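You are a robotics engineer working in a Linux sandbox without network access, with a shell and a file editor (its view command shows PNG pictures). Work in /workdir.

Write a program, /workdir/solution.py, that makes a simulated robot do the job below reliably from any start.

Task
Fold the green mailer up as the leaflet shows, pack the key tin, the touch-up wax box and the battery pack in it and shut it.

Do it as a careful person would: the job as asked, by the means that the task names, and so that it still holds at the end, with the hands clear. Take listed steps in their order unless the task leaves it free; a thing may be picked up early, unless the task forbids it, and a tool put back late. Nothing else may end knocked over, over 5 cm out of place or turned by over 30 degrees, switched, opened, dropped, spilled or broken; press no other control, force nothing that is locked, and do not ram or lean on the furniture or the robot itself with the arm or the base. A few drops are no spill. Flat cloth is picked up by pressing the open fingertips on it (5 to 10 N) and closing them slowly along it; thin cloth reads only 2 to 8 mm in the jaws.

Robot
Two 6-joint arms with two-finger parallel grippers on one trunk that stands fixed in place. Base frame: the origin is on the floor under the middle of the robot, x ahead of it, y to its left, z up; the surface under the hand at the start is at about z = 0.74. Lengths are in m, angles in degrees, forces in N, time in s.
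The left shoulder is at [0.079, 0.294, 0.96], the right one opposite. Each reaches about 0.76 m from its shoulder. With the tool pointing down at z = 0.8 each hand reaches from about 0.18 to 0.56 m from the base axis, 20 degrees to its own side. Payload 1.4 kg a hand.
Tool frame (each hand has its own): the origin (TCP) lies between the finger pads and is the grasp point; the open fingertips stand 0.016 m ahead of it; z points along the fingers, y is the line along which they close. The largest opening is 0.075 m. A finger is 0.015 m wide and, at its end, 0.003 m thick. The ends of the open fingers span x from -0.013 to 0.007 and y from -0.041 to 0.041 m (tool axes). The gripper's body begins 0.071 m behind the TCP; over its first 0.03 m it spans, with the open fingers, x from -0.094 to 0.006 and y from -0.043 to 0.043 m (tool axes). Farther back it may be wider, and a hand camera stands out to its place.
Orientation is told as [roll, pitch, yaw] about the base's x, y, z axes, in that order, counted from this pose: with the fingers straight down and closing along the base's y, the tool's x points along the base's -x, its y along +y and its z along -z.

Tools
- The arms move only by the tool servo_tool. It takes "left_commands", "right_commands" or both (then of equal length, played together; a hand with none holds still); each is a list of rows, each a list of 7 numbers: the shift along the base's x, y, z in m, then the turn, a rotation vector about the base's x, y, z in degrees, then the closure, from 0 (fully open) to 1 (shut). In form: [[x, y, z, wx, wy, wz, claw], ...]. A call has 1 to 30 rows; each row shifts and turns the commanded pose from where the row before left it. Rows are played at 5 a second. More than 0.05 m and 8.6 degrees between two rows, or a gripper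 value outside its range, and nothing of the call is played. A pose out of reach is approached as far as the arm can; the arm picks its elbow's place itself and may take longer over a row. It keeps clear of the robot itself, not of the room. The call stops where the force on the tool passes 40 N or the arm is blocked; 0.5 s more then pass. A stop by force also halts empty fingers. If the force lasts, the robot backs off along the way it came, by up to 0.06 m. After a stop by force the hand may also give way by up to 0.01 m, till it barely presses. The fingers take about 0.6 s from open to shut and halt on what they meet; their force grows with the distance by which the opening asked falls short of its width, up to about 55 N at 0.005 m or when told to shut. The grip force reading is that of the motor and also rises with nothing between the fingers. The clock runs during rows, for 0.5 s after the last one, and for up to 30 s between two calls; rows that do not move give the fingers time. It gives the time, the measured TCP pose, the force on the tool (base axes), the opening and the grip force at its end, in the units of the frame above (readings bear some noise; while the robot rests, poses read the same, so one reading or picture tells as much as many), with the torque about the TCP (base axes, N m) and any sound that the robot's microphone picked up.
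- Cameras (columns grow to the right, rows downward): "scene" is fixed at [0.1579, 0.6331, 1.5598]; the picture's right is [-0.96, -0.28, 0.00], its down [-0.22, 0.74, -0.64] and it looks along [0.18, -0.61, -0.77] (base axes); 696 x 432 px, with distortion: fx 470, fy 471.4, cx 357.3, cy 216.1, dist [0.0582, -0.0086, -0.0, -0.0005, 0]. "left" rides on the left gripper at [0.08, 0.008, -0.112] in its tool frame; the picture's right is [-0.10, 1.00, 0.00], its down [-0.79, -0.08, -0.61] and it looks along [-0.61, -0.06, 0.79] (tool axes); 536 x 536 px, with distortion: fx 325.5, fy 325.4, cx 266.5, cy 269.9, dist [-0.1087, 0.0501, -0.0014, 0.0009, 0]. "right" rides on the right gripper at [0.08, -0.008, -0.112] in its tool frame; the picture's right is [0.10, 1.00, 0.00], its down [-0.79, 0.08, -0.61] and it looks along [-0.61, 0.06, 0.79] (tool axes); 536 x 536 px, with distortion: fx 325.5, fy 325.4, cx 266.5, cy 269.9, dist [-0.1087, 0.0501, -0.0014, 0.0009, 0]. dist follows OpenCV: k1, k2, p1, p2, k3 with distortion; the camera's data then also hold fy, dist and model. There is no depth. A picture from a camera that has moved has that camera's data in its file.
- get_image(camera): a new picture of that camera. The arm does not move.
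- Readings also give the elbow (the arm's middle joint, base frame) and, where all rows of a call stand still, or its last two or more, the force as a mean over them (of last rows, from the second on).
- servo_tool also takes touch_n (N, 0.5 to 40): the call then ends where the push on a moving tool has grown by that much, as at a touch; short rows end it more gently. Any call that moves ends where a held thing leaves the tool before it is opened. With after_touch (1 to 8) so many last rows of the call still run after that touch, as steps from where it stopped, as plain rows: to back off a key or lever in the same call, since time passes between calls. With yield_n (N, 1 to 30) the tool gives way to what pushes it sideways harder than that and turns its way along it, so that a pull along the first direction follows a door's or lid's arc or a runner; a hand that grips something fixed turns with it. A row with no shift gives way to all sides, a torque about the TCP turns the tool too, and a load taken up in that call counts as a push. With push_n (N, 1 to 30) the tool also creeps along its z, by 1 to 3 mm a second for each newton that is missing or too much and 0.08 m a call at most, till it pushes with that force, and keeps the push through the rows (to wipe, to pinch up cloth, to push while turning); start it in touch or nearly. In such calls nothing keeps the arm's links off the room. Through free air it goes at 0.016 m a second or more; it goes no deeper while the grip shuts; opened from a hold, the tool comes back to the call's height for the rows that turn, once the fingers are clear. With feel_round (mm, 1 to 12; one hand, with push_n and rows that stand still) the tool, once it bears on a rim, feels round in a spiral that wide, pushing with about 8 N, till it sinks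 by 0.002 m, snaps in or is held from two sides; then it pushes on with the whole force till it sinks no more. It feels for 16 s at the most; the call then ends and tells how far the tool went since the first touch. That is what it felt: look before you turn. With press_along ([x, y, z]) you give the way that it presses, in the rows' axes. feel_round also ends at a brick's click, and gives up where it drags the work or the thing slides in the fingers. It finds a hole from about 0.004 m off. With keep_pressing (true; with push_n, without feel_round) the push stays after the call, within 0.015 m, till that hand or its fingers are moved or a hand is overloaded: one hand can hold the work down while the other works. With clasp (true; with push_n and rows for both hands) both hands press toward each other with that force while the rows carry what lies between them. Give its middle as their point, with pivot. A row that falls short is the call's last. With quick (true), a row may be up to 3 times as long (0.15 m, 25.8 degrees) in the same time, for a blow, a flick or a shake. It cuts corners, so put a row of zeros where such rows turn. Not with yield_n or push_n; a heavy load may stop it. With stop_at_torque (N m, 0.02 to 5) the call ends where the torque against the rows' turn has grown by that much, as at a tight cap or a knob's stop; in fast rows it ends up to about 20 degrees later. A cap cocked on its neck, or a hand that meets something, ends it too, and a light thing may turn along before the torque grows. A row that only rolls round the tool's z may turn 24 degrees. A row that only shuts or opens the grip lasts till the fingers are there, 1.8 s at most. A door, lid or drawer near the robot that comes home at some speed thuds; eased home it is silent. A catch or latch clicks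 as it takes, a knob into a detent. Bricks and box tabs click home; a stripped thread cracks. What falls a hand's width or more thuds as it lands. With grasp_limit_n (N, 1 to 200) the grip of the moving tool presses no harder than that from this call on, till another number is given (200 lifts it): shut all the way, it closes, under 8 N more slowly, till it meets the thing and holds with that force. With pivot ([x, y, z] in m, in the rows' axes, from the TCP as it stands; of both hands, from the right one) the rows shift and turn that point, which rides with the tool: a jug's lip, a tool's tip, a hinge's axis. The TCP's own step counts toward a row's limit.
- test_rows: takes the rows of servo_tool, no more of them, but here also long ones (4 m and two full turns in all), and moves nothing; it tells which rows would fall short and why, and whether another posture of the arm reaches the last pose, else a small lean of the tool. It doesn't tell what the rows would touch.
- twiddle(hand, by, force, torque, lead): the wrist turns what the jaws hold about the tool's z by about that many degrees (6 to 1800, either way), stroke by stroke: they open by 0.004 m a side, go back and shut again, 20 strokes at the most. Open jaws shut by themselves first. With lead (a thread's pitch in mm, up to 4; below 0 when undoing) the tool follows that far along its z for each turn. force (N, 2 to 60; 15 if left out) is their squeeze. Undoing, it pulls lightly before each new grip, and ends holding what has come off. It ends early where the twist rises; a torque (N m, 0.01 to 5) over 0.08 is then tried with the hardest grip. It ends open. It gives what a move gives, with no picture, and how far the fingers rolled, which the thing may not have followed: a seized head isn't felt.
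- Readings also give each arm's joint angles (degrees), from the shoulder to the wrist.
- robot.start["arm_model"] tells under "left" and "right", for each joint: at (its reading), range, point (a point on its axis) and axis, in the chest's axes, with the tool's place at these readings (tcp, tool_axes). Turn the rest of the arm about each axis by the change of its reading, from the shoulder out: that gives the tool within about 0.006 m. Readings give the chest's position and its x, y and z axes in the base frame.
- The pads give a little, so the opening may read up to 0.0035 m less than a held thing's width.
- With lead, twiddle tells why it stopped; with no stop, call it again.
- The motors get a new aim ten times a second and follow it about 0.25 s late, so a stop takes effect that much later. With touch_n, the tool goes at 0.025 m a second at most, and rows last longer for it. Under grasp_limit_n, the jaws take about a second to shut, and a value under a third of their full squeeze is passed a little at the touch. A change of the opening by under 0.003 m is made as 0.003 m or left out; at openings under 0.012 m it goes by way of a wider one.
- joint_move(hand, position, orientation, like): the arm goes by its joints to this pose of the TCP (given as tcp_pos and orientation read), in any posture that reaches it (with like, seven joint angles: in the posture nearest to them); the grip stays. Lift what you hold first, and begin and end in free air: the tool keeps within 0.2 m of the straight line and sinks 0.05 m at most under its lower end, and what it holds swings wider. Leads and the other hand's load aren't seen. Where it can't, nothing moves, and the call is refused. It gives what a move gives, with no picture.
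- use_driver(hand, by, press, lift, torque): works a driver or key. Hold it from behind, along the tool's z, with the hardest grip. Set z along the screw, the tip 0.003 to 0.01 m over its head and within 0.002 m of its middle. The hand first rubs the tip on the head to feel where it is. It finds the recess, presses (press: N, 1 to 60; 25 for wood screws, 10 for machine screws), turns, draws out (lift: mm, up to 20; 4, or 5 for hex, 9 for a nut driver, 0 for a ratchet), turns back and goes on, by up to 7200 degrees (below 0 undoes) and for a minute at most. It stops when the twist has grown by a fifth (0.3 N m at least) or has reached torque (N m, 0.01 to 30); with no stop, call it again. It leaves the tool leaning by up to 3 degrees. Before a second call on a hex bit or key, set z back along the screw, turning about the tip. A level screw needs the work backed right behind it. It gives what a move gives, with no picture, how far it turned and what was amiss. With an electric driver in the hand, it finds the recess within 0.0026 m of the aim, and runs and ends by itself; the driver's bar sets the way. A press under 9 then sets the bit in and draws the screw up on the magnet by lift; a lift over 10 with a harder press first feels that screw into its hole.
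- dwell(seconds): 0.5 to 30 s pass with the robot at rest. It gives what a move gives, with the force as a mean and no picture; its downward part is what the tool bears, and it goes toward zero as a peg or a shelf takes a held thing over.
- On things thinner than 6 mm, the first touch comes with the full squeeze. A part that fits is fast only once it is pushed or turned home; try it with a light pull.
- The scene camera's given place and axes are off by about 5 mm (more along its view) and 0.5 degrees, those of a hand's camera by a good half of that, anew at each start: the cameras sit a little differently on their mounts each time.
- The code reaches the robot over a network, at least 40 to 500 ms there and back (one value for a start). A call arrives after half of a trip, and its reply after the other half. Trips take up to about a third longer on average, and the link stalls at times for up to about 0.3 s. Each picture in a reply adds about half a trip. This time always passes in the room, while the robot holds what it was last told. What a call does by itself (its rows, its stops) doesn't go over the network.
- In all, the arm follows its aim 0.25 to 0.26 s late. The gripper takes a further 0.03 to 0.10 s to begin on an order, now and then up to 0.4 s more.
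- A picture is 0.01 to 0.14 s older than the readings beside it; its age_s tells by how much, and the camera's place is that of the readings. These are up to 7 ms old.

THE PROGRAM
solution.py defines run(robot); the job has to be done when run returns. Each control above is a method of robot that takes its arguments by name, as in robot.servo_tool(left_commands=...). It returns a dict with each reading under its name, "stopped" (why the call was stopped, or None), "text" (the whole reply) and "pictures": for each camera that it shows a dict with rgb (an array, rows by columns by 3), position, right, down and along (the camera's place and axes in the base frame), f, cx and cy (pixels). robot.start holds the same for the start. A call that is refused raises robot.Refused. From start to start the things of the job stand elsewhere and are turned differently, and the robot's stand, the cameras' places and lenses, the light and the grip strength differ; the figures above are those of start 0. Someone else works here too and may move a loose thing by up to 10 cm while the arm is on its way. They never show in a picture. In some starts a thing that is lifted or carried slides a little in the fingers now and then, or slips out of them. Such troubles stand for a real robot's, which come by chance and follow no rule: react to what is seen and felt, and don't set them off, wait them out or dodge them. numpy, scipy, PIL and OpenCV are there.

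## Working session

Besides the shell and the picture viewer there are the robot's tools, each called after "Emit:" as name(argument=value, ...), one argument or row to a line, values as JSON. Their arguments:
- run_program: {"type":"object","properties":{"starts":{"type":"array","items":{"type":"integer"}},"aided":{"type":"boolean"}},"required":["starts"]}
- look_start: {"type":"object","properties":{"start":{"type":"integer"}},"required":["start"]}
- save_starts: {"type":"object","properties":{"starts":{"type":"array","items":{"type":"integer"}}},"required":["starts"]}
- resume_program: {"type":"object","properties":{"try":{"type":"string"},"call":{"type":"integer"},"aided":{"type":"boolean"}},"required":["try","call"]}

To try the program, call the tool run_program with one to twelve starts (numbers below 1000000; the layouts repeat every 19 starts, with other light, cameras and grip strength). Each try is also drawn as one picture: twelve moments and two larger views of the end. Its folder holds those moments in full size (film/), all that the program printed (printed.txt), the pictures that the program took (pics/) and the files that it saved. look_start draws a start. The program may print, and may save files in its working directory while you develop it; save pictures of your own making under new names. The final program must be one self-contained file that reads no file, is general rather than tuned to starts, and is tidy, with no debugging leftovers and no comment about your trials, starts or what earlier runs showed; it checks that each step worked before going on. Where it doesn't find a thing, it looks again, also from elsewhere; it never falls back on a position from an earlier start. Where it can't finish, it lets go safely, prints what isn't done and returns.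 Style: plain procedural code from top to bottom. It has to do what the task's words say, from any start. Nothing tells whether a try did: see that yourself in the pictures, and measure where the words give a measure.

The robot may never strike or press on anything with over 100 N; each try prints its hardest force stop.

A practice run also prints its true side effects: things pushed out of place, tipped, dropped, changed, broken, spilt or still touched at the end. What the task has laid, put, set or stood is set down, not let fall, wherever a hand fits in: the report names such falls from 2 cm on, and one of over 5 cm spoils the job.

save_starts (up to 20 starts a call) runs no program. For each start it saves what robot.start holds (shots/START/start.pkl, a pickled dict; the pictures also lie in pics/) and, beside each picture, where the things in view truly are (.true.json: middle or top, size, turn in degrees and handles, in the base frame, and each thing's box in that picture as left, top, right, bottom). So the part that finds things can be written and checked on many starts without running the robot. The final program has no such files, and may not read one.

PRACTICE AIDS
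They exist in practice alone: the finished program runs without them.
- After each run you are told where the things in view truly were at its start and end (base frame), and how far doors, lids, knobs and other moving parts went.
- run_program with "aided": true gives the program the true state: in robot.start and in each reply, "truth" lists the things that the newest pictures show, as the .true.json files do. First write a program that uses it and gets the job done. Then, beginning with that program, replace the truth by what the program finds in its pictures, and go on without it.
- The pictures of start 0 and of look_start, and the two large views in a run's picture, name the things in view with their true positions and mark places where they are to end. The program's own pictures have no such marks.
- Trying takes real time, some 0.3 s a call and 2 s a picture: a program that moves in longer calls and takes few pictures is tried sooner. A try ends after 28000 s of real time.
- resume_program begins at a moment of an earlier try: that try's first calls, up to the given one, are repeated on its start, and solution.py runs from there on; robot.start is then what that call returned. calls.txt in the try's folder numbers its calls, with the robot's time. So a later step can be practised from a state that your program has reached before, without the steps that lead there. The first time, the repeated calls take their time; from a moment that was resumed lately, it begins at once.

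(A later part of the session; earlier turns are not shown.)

View /workdir/v/leaf.png

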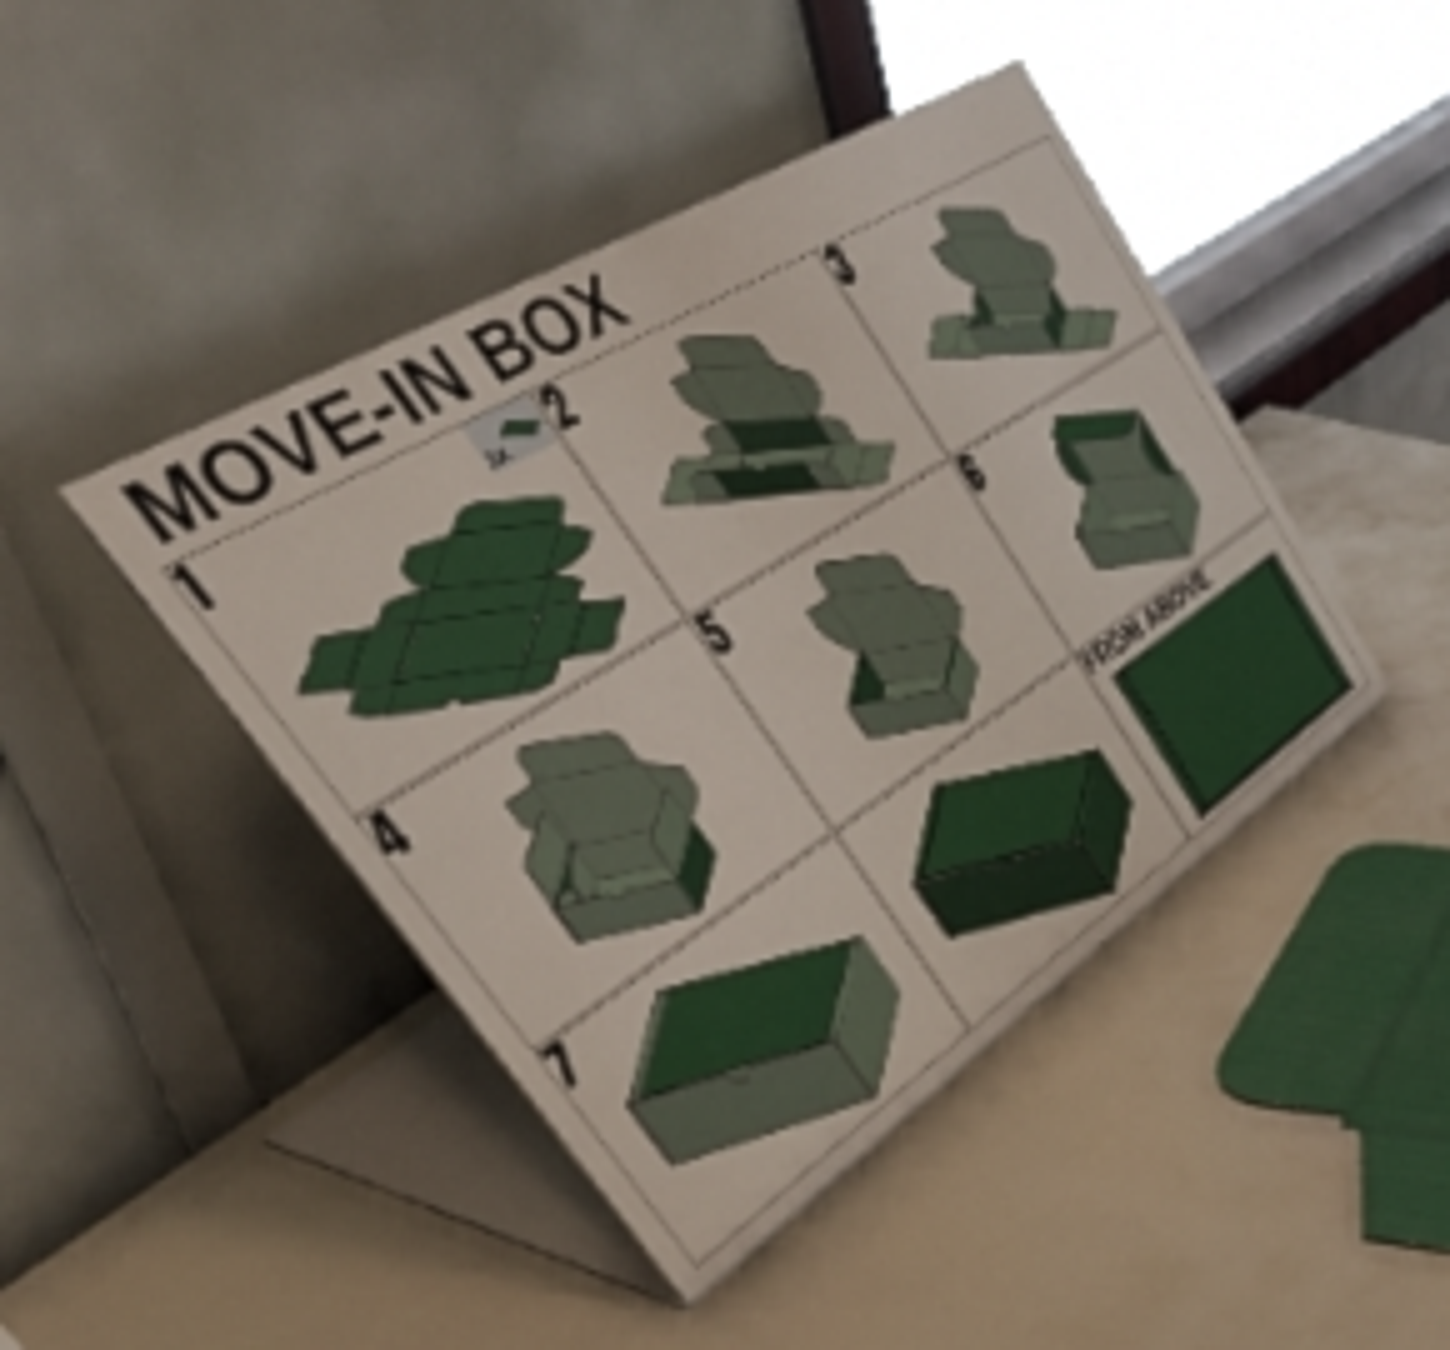

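```bash
cd /workdir && pip list 2>/dev/null | head -40; cat > solution.py <<'E'
import numpy as np, time, pickle, os
from scipy.spatial.transform import Rotation as Rot
R0=np.diag([-1.,1,-1])
def pose(r,h):
    return np.array(r[h+'_tcp_pos']), Rot.from_euler('xyz',r[h+'_orientation'],degrees=True)
def run(robot):
    print(os.getcwd(), [a for a in dir(robot) if not a.startswith('_')])
    r=robot.start
    cmd={h:pose(r,h) for h in ('left','right')}
    def go(h,p,e,claw=0):
        p0,q0=cmd[h]; q=Rot.from_euler('xyz',e,degrees=True)
        d=np.array(p)-p0; w=(q*q0.inv()).as_rotvec(degrees=True)
        n=int(max(np.linalg.norm(d)/0.04,np.linalg.norm(w)/8))+1
        r=robot.servo_tool(**{h+'_commands':[list(d/n)+list(w/n)+[claw]]*n})
        cmd[h]=(np.array(p),q)
        print(h,p,e,'->',r[h+'_tcp_pos'],r[h+'_orientation'],r[h+'_contact_force'],r['time'],r['stopped'],list(r['pictures']))
        return r
    r=go('right',[0.35,-0.35,1.0],[0,0,0])
    print(r['text']); print(r.keys())
    r=go('left',[0.50,0.1,1.02],[0,-10,-15])
    g=robot.get_image(camera='left'); print(g['text'],g.keys())
    r=go('left',[0.58,0.06,0.98],[0,-10,-15])
    g=robot.get_image(camera='left')
    r=go('left',[0.35,0.0,1.0],[0,25,0])
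    g=robot.get_image(camera='left')
    r=go('left',[0.35,0.0,0.9],[0,25,0])
    g=robot.get_image(camera='left')
    r=go('left',[0.35,0.1,0.85],[0,0,0],1)
    g=robot.get_image(camera='left')
    g=robot.get_image(camera='scene')
    r=go('right',[0.28,-0.15,0.85],[0,-50,80])
    g=robot.get_image(camera='right')
    g=robot.get_image(camera='scene')
    print(robot.test_rows(left_commands=[[0.5,0,0,0,0,0,0]]))
E
```

```text
(no output)
```

Emit:
run_program(
  starts=[3],
  aided=true,
)

```text
start 3: the program ran to its end; ended at 14 s after 16 calls; force stops 0; side effects: none; picture: runs/002_start3/film.png
truly, at the start (base frame, m): green mailer middle [0.325, -0.006, 0.741], turned -79.0 degrees; key tin middle [0.537, 0.262, 0.748], turned -125.0 degrees; green mailer inside top [0.329, -0.005, 0.743], turned -79.0 degrees; touch-up wax box middle [0.478, -0.2, 0.748], turned 99.0 degrees; battery pack middle [0.559, -0.153, 0.749], turned -157.0 degrees; green mailer left back ear middle [0.39, 0.13, 0.741], turned to 0.0 degrees (shut 90.0, open 0.0); green mailer left wall top middle [0.294, 0.156, 0.741], turned to 0.0 degrees (shut 90.0, open 0.0); green mailer left inner wall middle [0.287, 0.19, 0.741], turned to 0.0 degrees (shut 90.0, open 0.0); green mailer left outer wall middle [0.3, 0.122, 0.741], turned to -0.0 degrees (shut 90.0, open 0.0); green mailer left lid wing middle [0.481, 0.136, 0.741], turned to 0.0 degrees (shut 90.0, open 0.0); green mailer left front ear middle [0.215, 0.096, 0.741], turned to -0.0 degrees (shut 90.0, open 0.0); green mailer back wall middle [0.414, 0.011, 0.741], turned to -0.0 degrees (shut 90.0, open 0.0); green mailer lid middle [0.501, 0.028, 0.741], turned to -0.0 degrees (shut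 90.0, open 0.0); green mailer front wall middle [0.236, -0.023, 0.741], turned to 0.0 degrees (shut 90.0, open 0.0); green mailer tuck flap middle [0.585, 0.044, 0.741], turned to -0.0 degrees (shut 90.0, open 0.0); green mailer right back ear middle [0.435, -0.108, 0.741], turned to 0.0 degrees (shut 90.0, open 0.0)
truly, at the end (base frame, m): green mailer middle [0.325, -0.006, 0.741], turned -79.0 degrees; key tin middle [0.537, 0.262, 0.748], turned -125.0 degrees; green mailer inside top [0.329, -0.005, 0.743], turned -79.0 degrees; touch-up wax box middle [0.478, -0.2, 0.748], turned 99.0 degrees; battery pack middle [0.559, -0.153, 0.749], turned -157.0 degrees; green mailer right front ear middle [0.26, -0.142, 0.741], turned to -0.0 degrees (shut 90.0, open 0.0); green mailer right outer wall middle [0.349, -0.133, 0.741], turned to -0.0 degrees (shut 90.0, open 0.0); green mailer right wall top middle [0.356, -0.168, 0.741], turned to 0.0 degrees (shut 90.0, open 0.0); green mailer left back ear middle [0.39, 0.13, 0.741], turned to 0.0 degrees (shut 90.0, open 0.0); green mailer right inner wall middle [0.362, -0.201, 0.741], turned to 0.0 degrees (shut 90.0, open 0.0); green mailer left lid wing middle [0.481, 0.136, 0.741], turned to 0.0 degrees (shut 90.0, open 0.0); green mailer front wall middle [0.236, -0.023, 0.741], turned to 0.0 degrees (shut 90.0, open 0.0); green mailer left inner wall middle [0.287, 0.19, 0.741], turned to 0.0 degrees (shut 90.0, open 0.0); green mailer left wall top middle [0.294, 0.156, 0.741], turned to 0.0 degrees (shut 90.0, open 0.0); green mailer left outer wall middle [0.3, 0.122, 0.741], turned to -0.0 degrees (shut 90.0, open 0.0); green mailer right back ear middle [0.435, -0.108, 0.741], turned to 0.0 degrees (shut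 90.0, open 0.0)
truly, parts that move: green mailer left back ear turns from 90 (shut) to 0 (open) degrees: 0 at the start, 0 to 0 on the way, 0 at the end; green mailer left wall top turns from 90 (shut) to 0 (open) degrees: 0 at the start, 0 to 0 on the way, 0 at the end; green mailer left inner wall turns from 90 (shut) to 0 (open) degrees: 0 at the start, 0 to 0 on the way, 0 at the end; green mailer left outer wall turns from 90 (shut) to 0 (open) degrees: -0 at the start, -0 to -0 on the way, -0 at the end; green mailer left lid wing turns from 90 (shut) to 0 (open) degrees: 0 at the start, 0 to 0 on the way, 0 at the end; green mailer left front ear turns from 90 (shut) to 0 (open) degrees: -0 at the start, -0 to -0 on the way, -0 at the end; green mailer back wall turns from 90 (shut) to 0 (open) degrees: -0 at the start, -0 to -0 on the way, -0 at the end; green mailer lid turns from 90 (shut) to 0 (open) degrees: -0 at the start, -0 to -0 on the way, -0 at the end
_z': [0.74, 0.756]}, {'name': 'battery pack', 'centre': [0.559, -0.153, 0.749], 'size': [0.052, 0.03, 0.018], 'yaw': -157.0, 'tilt': 0, 'foot_top_z': [0.74, 0.758]}, {'name': 'green mailer right front ear', 'centre': [0.26, -0.142, 0.741], 'handles': [[0.268, -0.161, 0.741]], 'moves': 'turns', 'axis': [-0.98, -0.19, 0.0], 'pivot': [0.253, -0.116, 0.741], 'now': -0.0, 'shut_open': [90.0, 0.0]}, {'name': 'green mailer right outer wall', 'centre': [0.349, -0.133, 0.741], 'moves': 'turns', 'axis': [-0.98, -0.19, 0.0], 'pivot': [0.343, -0.102, 0.741], 'now': -0.0, 'shut_open': [90.0, 0.0]}, {'name': 'green mailer right wall top', 'centre': [0.356, -0.168, 0.741], 'moves': 'turns', 'axis': [-0.98, -0.19, 0.0], 'pivot': [0.355, -0.164, 0.741], 'now': 0.0, 'shut_open': [90.0, 0.0]}, {'name': 'green mailer left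 back ear', 'centre': [0.39, 0.13, 0.741], 'handles': [[0.382, 0.15, 0.741]], 'moves': 'turns', 'axis': [0.98, 0.19, 0.0], 'pivot': [0.397, 0.105, 0.741], 'now': 0.0, 'shut_open': [90.0, 0.0]}, {'name': 'green mailer right inner wall', 'centre': [0.362, -0.201, 0.741], 'handles': [[0.367, -0.224, 0.741]], 'moves': 'turns', 'axis': [-0.98, -0.19, 0.0], 'pivot': [0.356, -0.171, 0.741], 'now': 0.0, 'shut_open': [90.0, 0.0]}, {'name': 'green mailer left lid wing', 'centre': [0.481, 0.136, 0.741], 'handles': [[0.489, 0.161, 0.741]], 'moves': 'turns', 'axis': [0.98, 0.19, 0.0], 'pivot': [0.483, 0.113, 0.741], 'now': 0.0, 'shut_open': [90.0, 0.0]}, {'name': 'green mailer front wall', 'centre': [0.236, -0.023, 0.741], 'moves': 'turns', 'axis': [-0.19, 0.98, 0.0], 'pivot': [0.267, -0.017, 0.741], 'now': 0.0, 'shut_open': [90.0, 0.0]}, {'name': 'green mailer left inner wall', 'centre': [0.287, 0.19, 0.741], 'handles': [[0.283, 0.213, 0.741]], 'moves': 'turns', 'axis': [0.98, 0.19, 0.0], 'pivot': [0.293, 0.159, 0.741], 'now': 0.0, 'shut_open': [90.0, 0.0]}, {'name': 'green mailer left wall top', 'centre': [0.294, 0.156, 0.741], 'moves': 'turns', 'axis': [0.98, 0.19, 0.0], 'pivot': [0.295, 0.153, 0.741], 'now': 0.0, 'shut_open': [90.0, 0.0]}, {'name': 'green mailer left outer wall', 'centre': [0.3, 0.122, 0.741], 'moves': 'turns', 'axis': [0.98, 0.19, 0.0], 'pivot': [0.306, 0.091, 0.741], 'now': -0.0, 'shut_open': [90.0, 0.0]}, {'name': 'green mailer right back ear', 'centre': [0.435, -0.108, 0.741], 'handles': [[0.435, -0.129, 0.741]], 'moves': 'turns', 'axis': [-0.98, -0.19, 0.0], 'pivot': [0.432, -0.082, 0.741], 'now': 0.0, 'shut_open': [90.0, 0.0]}], 'pictures': {}}
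```

```bash
cd /workdir && ls -R runs/002_start3 | head -70; cut -c1-900 runs/002_start3/printed.txt | grep -v "^truth" | head -90; cat runs/002_start3/calls.txt
```

```text
runs/002_start3:
calls.txt
film
film.png
pics
printed.txt
solution.py

runs/002_start3/film:
00_0s.png
01_0s.png
02_6s.png
03_6s.png
04_6s.png
05_10s.png
06_10s.png
07_14s.png
08_14s.png
09_14s.png
10_14s.png
11_14s.png

runs/002_start3/pics:
000_left.json
000_left.png
000_right.json
000_right.png
000_scene.json
000_scene.png
003_left.json
003_left.png
005_left.json
005_left.png
008_left.json
008_left.png
010_left.json
010_left.png
012_left.json
012_left.png
013_scene.json
013_scene.png
015_right.json
015_right.png
016_scene.json
016_scene.png
/workdir/runs/002_start3 ['Refused', 'start']
right [0.35, -0.35, 1.0] [0, 0, 0] -> [0.3516, -0.3492, 0.9981] [-0.1, -0.2, 0.0] [-5.3, -0.3, -2.4] 1.5 None []
time: 1.5
left_tcp_pos: [0.3556, 0.1731, 0.9523]
left_orientation: [0.2, -0.2, -0.2]
left_contact_force: [0.1, -0.1, 0.0]
left_ft_torque: [-0.02, 0.02, 0.01]
left_finger_gap: 0.075
left_grasp_force: 0.0
left_joint angles: [20.6, 20.1, 0.0, 87.2, 72.6, 90.3, 20.4]
left_elbow: [0.164, 0.261, 1.2082]
right_tcp_pos: [0.3516, -0.3492, 0.9981]
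right_orientation: [-0.1, -0.2, 0.0]
right_contact_force: [-5.3, -0.3, -2.4]
right_ft_torque: [-0.03, 0.0, 0.07]
right_finger_gap: 0.075
right_grasp_force: 0.0
right_joint angles: [-8.3, 14.8, 0.0, 83.7, 81.3, 90.1, -8.3]
right_elbow: [0.1462, -0.3129, 1.2149]
right joints allow a turn about the tool's z of: [130.0, -110.0]
chest position: [-0.0, 0.0, 0.9599]
chest axes: [[1.0, 0.0, 0.0], [0.0, 1.0, 0.0], [0.0, 0.0, 1.0]]
dict_keys(['stopped', 'text', 'time', 'left_tcp_pos', 'left_orientation', 'left_contact_force', 'left_ft_torque', 'left_finger_gap', 'left_grasp_force', 'left_joint angles', 'left_elbow', 'right_tcp_pos', 'right_orientation', 'right_contact_force', 'right_ft_torque', 'right_finger_gap', 'right_grasp_force', 'right_joint angles', 'right_elbow', "right joints allow a turn about the tool's z of", 'chest position', 'chest axes', 'truth', 'pictures'])
left [0.5, 0.1, 1.02] [0, -10, -15] -> [0.4419, 0.1278, 0.993] [-0.6, -6.6, -8.9] [1.0, 0.1, 3.0] 3.0 None []
taken dict_keys(['stopped', 'text', 'taken', 'truth', 'pictures'])
left [0.58, 0.06, 0.98] [0, -10, -15] -> [0.4487, 0.1239, 0.9858] [-0.5, -6.7, -8.9] [-0.3, 0.2, 0.4] 4.3 None []
left [0.35, 0.0, 1.0] [0, 25, 0] -> [0.4301, 0.1203, 0.9838] [-0.5, -4.5, -8.1] [8.8, -3.0, 2.5] 5.5 None []
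left [0.35, 0.0, 0.9] [0, 25, 0] -> [0.4297, 0.1188, 0.8876] [-0.6, -4.6, -8.1] [-0.9, 0.9, 1.9] 7.2 None []
left [0.35, 0.1, 0.85] [0, 0, 0] -> [0.4296, 0.2191, 0.8344] [2.9, -28.6, -8.5] [3.1, -1.2, -0.6] 9.1 None []
right [0.28, -0.15, 0.85] [0, -50, 80] -> [0.2814, -0.1504, 0.8483] [0.6, -49.8, 79.1] [1.0, 0.3, 1.0] 13.1 None []
{'stopped': None, 'text': 'left hand would fall short: row 1 (row 1: the arm is stretched; short by 0.274 m and 0.0 degrees; no clear posture reaches the last pose from here)', 'left hand would fall short': 'row 1 (row 1: the arm is stretched; short by 0.274 m and 0.0 degrees; no clear posture reaches the last pose from here)', 'truth': [{'name': 'green mailer', 'centre': [0.325, -0.006, 0.741], 'size': [0.196, 0.118, 0.003], 'yaw': -79.0, 'tilt': 0, 'foot_top_z': [0.74, 0.743]}, {'name': 'key tin', 'centre': [0.537, 0.262, 0.748], 'size': [0.07, 0.042, 0.016], 'yaw': -125.0, 'tilt': 0, 'foot_top_z': [0.74, 0.756]}, {'name': 'green mailer inside', 'top': [0.329, -0.005, 0.743], 'size': [0.152, 0.091], 'yaw': -79.0}, {'name': 'touch-up wax box', 'centre': [0.478, -0.2, 0.748], 'size': [0.085, 0.032, 0.016], 'yaw': 99.0, 'tilt': 0, 'foot_top_z': [0.74, 0.756]}, {'name': 'battery pack', 'ce
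1 1.5 s servo_tool
2 3.0 s servo_tool
3 3.2 s get_image
4 4.3 s servo_tool
5 4.5 s get_image
6 5.5 s servo_tool
7 5.7 s get_image
8 7.2 s servo_tool
9 7.4 s get_image
10 9.1 s servo_tool
11 9.3 s get_image
12 9.6 s get_image
13 13.1 s servo_tool
14 13.3 s get_image
15 13.6 s get_image
16 14.0 s test_rows
```

View /workdir/runs/002_start3/film.png

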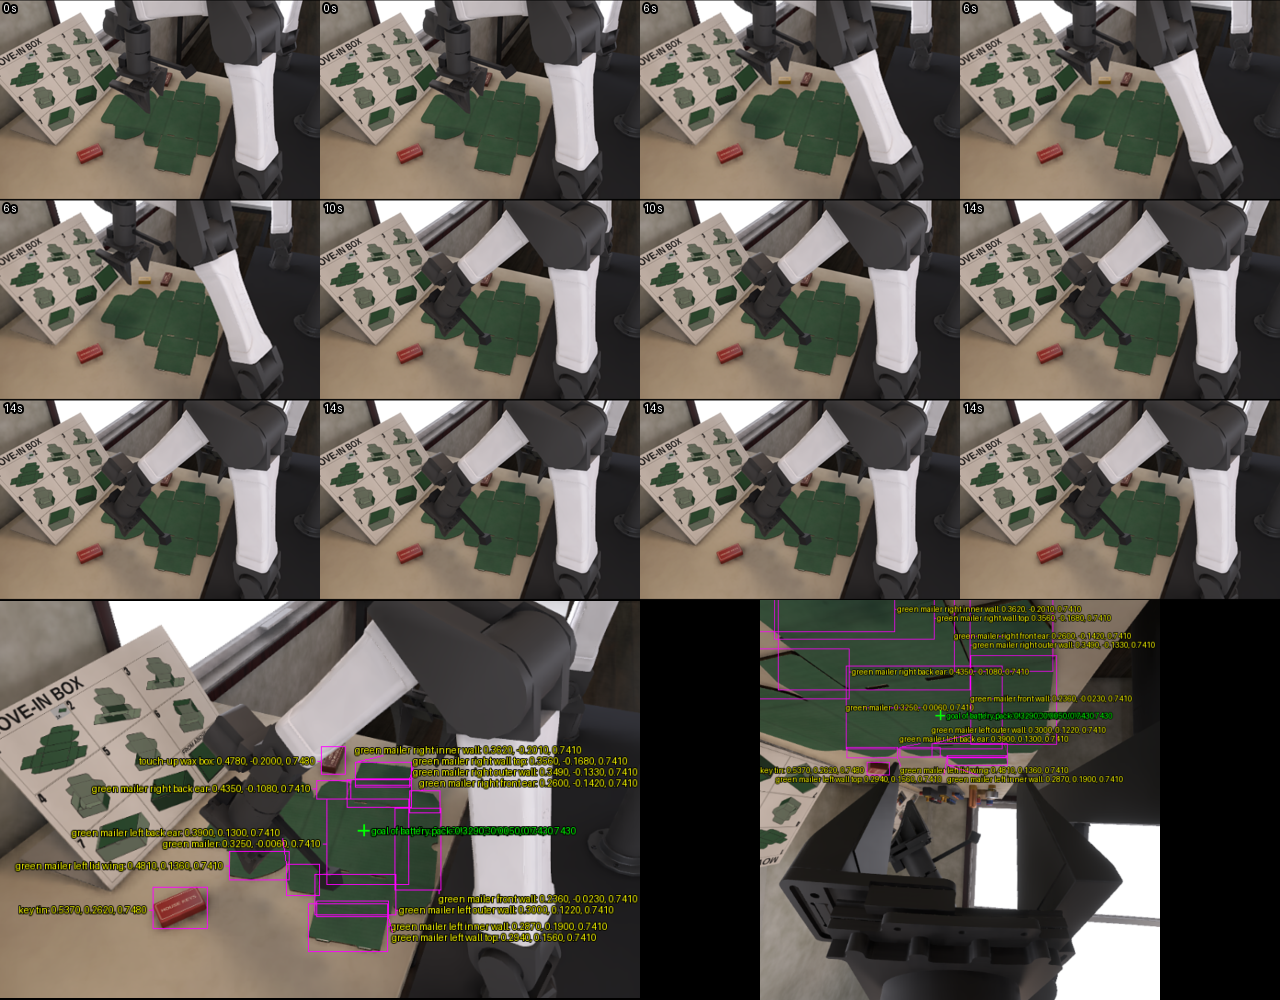

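```bash
cd /workdir && python3 -c "
from PIL import Image
d='runs/002_start3/pics/'
W=Image.new('RGB',(536*3,536*2))
for i,n in enumerate(['003_left','008_left','010_left','012_left','015_right','000_right']):
    W.paste(Image.open(d+n+'.png').rotate(180),((i%3)*536,(i//3)*536))
W.save('v/a.png')
"; pip list 2>/dev/null; python3 -c "import matplotlib" ; which gcc g++ cc clang
```

```text
Traceback (most recent call last):
  File "<string>", line 1, in <module>
    import matplotlib
ModuleNotFoundError: No module named 'matplotlib'
which: no gcc in (/usr/local/sbin:/usr/local/bin:/usr/sbin:/usr/bin:/sbin:/bin)
which: no g++ in (/usr/local/sbin:/usr/local/bin:/usr/sbin:/usr/bin:/sbin:/bin)
which: no cc in (/usr/local/sbin:/usr/local/bin:/usr/sbin:/usr/bin:/sbin:/bin)
which: no clang in (/usr/local/sbin:/usr/local/bin:/usr/sbin:/usr/bin:/sbin:/bin)
```

View /workdir/v/a.png

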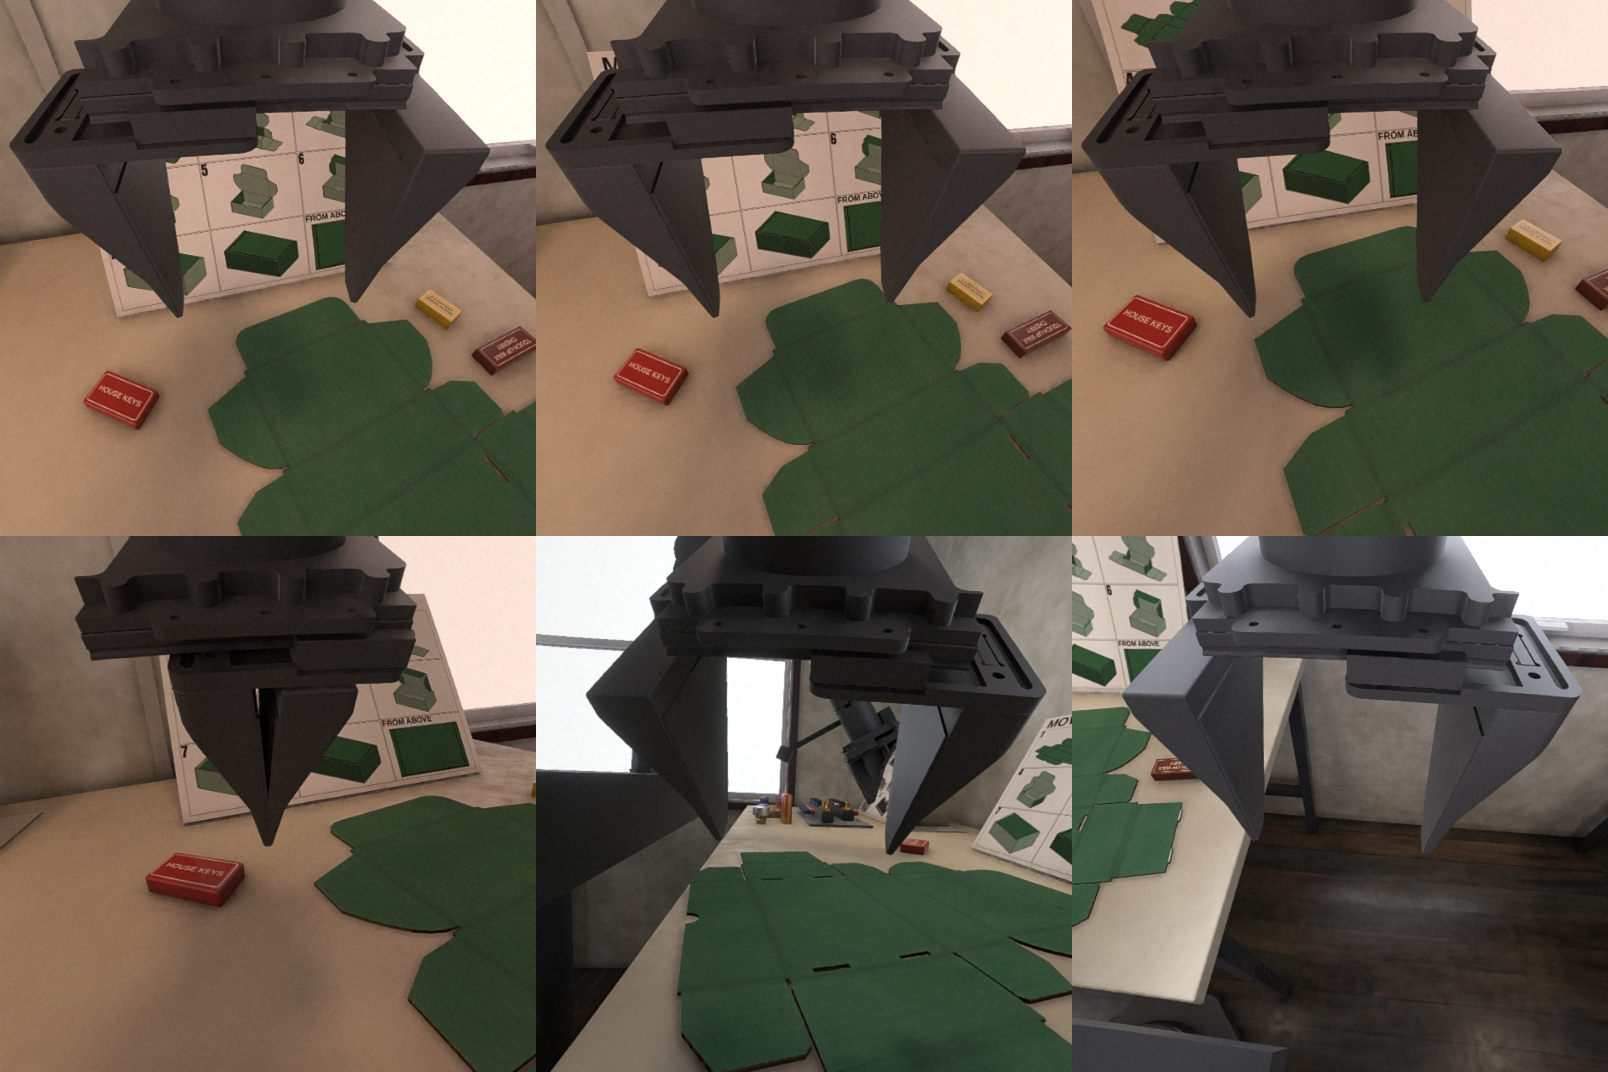

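```bash
mkdir -p /workdir/dev && cd /workdir/dev && cat > kin.py <<'E'
import numpy as np, pickle
from scipy.spatial.transform import Rotation as Rot
np.set_printoptions(precision=4,suppress=True,linewidth=170)
def zero_model(m):
    idx=[0,1,3,4,5,6]
    at=np.radians(np.array(m['at'])[idx]); P=np.array(m['point'])[idx].copy(); A=np.array(m['axis'])[idx].copy()
    A/=np.linalg.norm(A,axis=1)[:,None]
    tcp=np.array(m['tcp']); T=np.array(m['tool_axes']).T
    for j in range(6):
        R=Rot.from_rotvec(-at[j]*A[j]).as_matrix()
        for k in range(j+1,6):
            P[k]=P[j]+R@(P[k]-P[j]); A[k]=R@A[k]
        tcp=P[j]+R@(tcp-P[j]); T=R@T
    return P,A,tcp,T,np.array(m['range'])[idx]
if __name__=='__main__':
    for s in (0,5):
        st=pickle.load(open(f'/workdir/shots/{s}/start.pkl','rb'))
        for h in ('left','right'):
            for x in zero_model(st['arm_model'][h]): print(x)
E
python3 kin.py
```

```text
[[ 0.06    0.3    -0.0409]
 [ 0.08    0.3     0.    ]
 [ 0.08    0.3     0.264 ]
 [ 0.02    0.3     0.509 ]
 [-0.0195  0.3     0.583 ]
 [ 0.02    0.2647  0.583 ]]
[[ 0.      0.     -1.    ]
 [-0.      1.      0.    ]
 [-0.      1.     -0.    ]
 [-0.      1.      0.    ]
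 [-1.     -0.0001 -0.0002]
 [-0.0001  1.     -0.    ]]
[0.064  0.1337 0.583 ]
[[ 1.     -0.0003  0.0001]
 [ 0.0001  0.     -1.    ]
 [ 0.0002  1.      0.    ]]
[[-148.  173.]
 [ -88.  118.]
 [   2.  175.]
 [ -88.   88.]
 [   2.  178.]
 [-118.  118.]]
[[ 0.06   -0.3    -0.0409]
 [ 0.0801 -0.3     0.    ]
 [ 0.0799 -0.3     0.264 ]
 [ 0.0199 -0.2999  0.509 ]
 [-0.0196 -0.3     0.5831]
 [ 0.0198 -0.2647  0.5831]]
[[ 0.      0.      1.    ]
 [-0.      1.      0.    ]
 [-0.      1.      0.    ]
 [-0.      1.      0.    ]
 [ 1.      0.      0.0002]
 [ 0.      1.      0.0001]]
[ 0.0639 -0.1337  0.5831]
[[ 1.      0.0002  0.    ]
 [-0.      0.0001  1.    ]
 [ 0.0002 -1.      0.0001]]
[[-148.  173.]
 [ -88.  118.]
 [   2.  175.]
 [ -88.   88.]
 [   2.  178.]
 [-118.  118.]]
[[ 0.06    0.3    -0.0409]
 [ 0.08    0.3     0.    ]
 [ 0.08    0.3     0.264 ]
 [ 0.02    0.2999  0.5091]
 [-0.0194  0.3     0.5831]
 [ 0.0201  0.2647  0.583 ]]
[[ 0.      0.     -1.    ]
 [-0.      1.      0.    ]
 [-0.      1.     -0.    ]
 [-0.      1.     -0.    ]
 [-1.     -0.0001  0.0001]
 [-0.0001  1.     -0.    ]]
[0.0641 0.1337 0.583 ]
[[ 1.      0.0002  0.0001]
 [ 0.0002  0.0001 -1.    ]
 [-0.0002  1.      0.    ]]
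[[-148.  173.]
 [ -88.  118.]
 [   2.  175.]
 [ -88.   88.]
 [   2.  178.]
 [-118.  118.]]
[[ 0.06   -0.3    -0.0409]
 [ 0.08   -0.2999 -0.    ]
 [ 0.0799 -0.2999  0.264 ]
 [ 0.02   -0.3     0.5091]
 [-0.0195 -0.3     0.5831]
 [ 0.02   -0.2647  0.583 ]]
[[ 0.      0.      1.    ]
 [-0.      1.      0.    ]
 [-0.      1.     -0.    ]
 [-0.      1.      0.    ]
 [ 1.      0.      0.0002]
 [ 0.      1.      0.    ]]
[ 0.064  -0.1338  0.5831]
[[ 1.      0.0002  0.    ]
 [-0.      0.      1.    ]
 [ 0.0002 -1.      0.    ]]
[[-148.  173.]
 [ -88.  118.]
 [   2.  175.]
 [ -88.   88.]
 [   2.  178.]
 [-118.  118.]]
```

```bash
cd /workdir/dev && cat > rect.py <<'E'
import numpy as np, json, cv2, pickle
from PIL import Image
def proj(cam,P):
    d=P-np.array(cam['position']); x=d@np.array(cam['right']); y=d@np.array(cam['down']); z=d@np.array(cam['along'])
    x=x/z;y=y/z;k1,k2,p1,p2,k3=cam['dist'];r2=x*x+y*y;s=1+k1*r2+k2*r2*r2+k3*r2**3
    return np.stack([cam['f']*(x*s+2*p1*x*y+p2*(r2+2*x*x))+cam['cx'],cam['fy']*(y*s+p1*(r2+2*y*y)+2*p2*x*y)+cam['cy']],-1)
def truth(i):
    d={}
    for c in ['scene','left','right']:
        for t in json.load(open(f'/workdir/shots/{i}/pics/000_{c}.true.json'))['things']: d[t['name']]=t
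    return d
def rect(rgb,cam,c,yaw,res=0.0005,xr=(-0.22,0.45),yr=(-0.33,0.33),z=0.743):
    X,Y=np.meshgrid(np.arange(xr[1],xr[0],-res),np.arange(yr[1],yr[0],-res),indexing='ij')
    a=np.radians(yaw+90)
    P=np.stack([c[0]+X*np.cos(a)-Y*np.sin(a),c[1]+X*np.sin(a)+Y*np.cos(a),X*0+z],-1)
    uv=proj(cam,P).astype(np.float32)
    return cv2.remap(rgb,uv[...,0],uv[...,1],cv2.INTER_CUBIC)
if __name__=='__main__':
    out=[]
    for i in (1,12,13,14,15,6):
        st=pickle.load(open(f'/workdir/shots/{i}/start.pkl','rb')); t=truth(i)['green mailer']
        out.append(rect(st['pictures']['scene']['rgb'],st['pictures']['scene'],t['centre'],t['yaw'],res=0.001))
    Image.fromarray(np.vstack([np.hstack(out[:3]),np.hstack(out[3:])])).save('/workdir/v/a.png')
    # local coords of parts
    acc={}
    for i in range(19):
        d=truth(i); t=d['green mailer']; 
        ax=[np.arctan2(x['axis'][1],x['axis'][0]) for n,x in d.items() if n.endswith('left outer wall')]
        a=np.radians(t['yaw']+90); R=np.array([[np.cos(a),np.sin(a)],[-np.sin(a),np.cos(a)]])
        for n,x in d.items():
            if 'pivot' in x:
                f=lambda p:R@(np.array(p[:2])-t['centre'][:2])
                acc.setdefault(n,[]).append(np.r_[f(x['pivot']),f(x['centre']),f(x['handles'][0]) if 'handles' in x else [0,0]])
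    for n,v in sorted(acc.items()): print(n,len(v),np.round(np.mean(v,0)*1000,1))
E
python3 rect.py
```

```text
green mailer back wall 17 [59.   0.1 90.9  0.1  0.   0. ]
green mailer front wall 13 [-59.    0.2 -90.4   0.1   0.    0. ]
green mailer left back ear 17 [ 91.2  95.1  89.1 121.4  85.2 142.1]
green mailer left front ear 14 [-91.3  95.1 -89.  121.2 -85.3 142. ]
green mailer left inner wall 17 [-1.000e-01  1.682e+02 -1.000e-01  1.992e+02 -1.000e-01  2.225e+02]
green mailer left lid wing 9 [177.7  87.4 180.  110.9 192.  133.8]
green mailer left outer wall 19 [ -0.   98.3  -0.  130.2   0.    0. ]
green mailer left wall top 19 [ 1.000e-01  1.614e+02 -0.000e+00  1.650e+02  0.000e+00  0.000e+00]
green mailer lid 6 [122.1   0.2 179.4   0.4   0.    0. ]
green mailer right back ear 12 [  91.1  -94.9   89.  -121.2   85.2 -141.8]
green mailer right front ear 12 [ -91.1  -94.9  -88.9 -121.2  -85.  -141.8]
green mailer right inner wall 14 [ 1.000e-01 -1.680e+02  2.000e-01 -1.992e+02  1.000e-01 -2.222e+02]
green mailer right lid wing 6 [ 177.7  -86.7  180.4 -110.   192.5 -132.9]
green mailer right outer wall 18 [ 1.000e-01 -9.820e+01  3.000e-01 -1.299e+02  0.000e+00  0.000e+00]
green mailer right wall top 15 [-1.000e-01 -1.613e+02 -0.000e+00 -1.648e+02  0.000e+00  0.000e+00]
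green mailer tuck flap 1 [ 2.363e+02 -1.000e-01  2.648e+02 -5.000e-01  2.852e+02 -4.000e-01]
```

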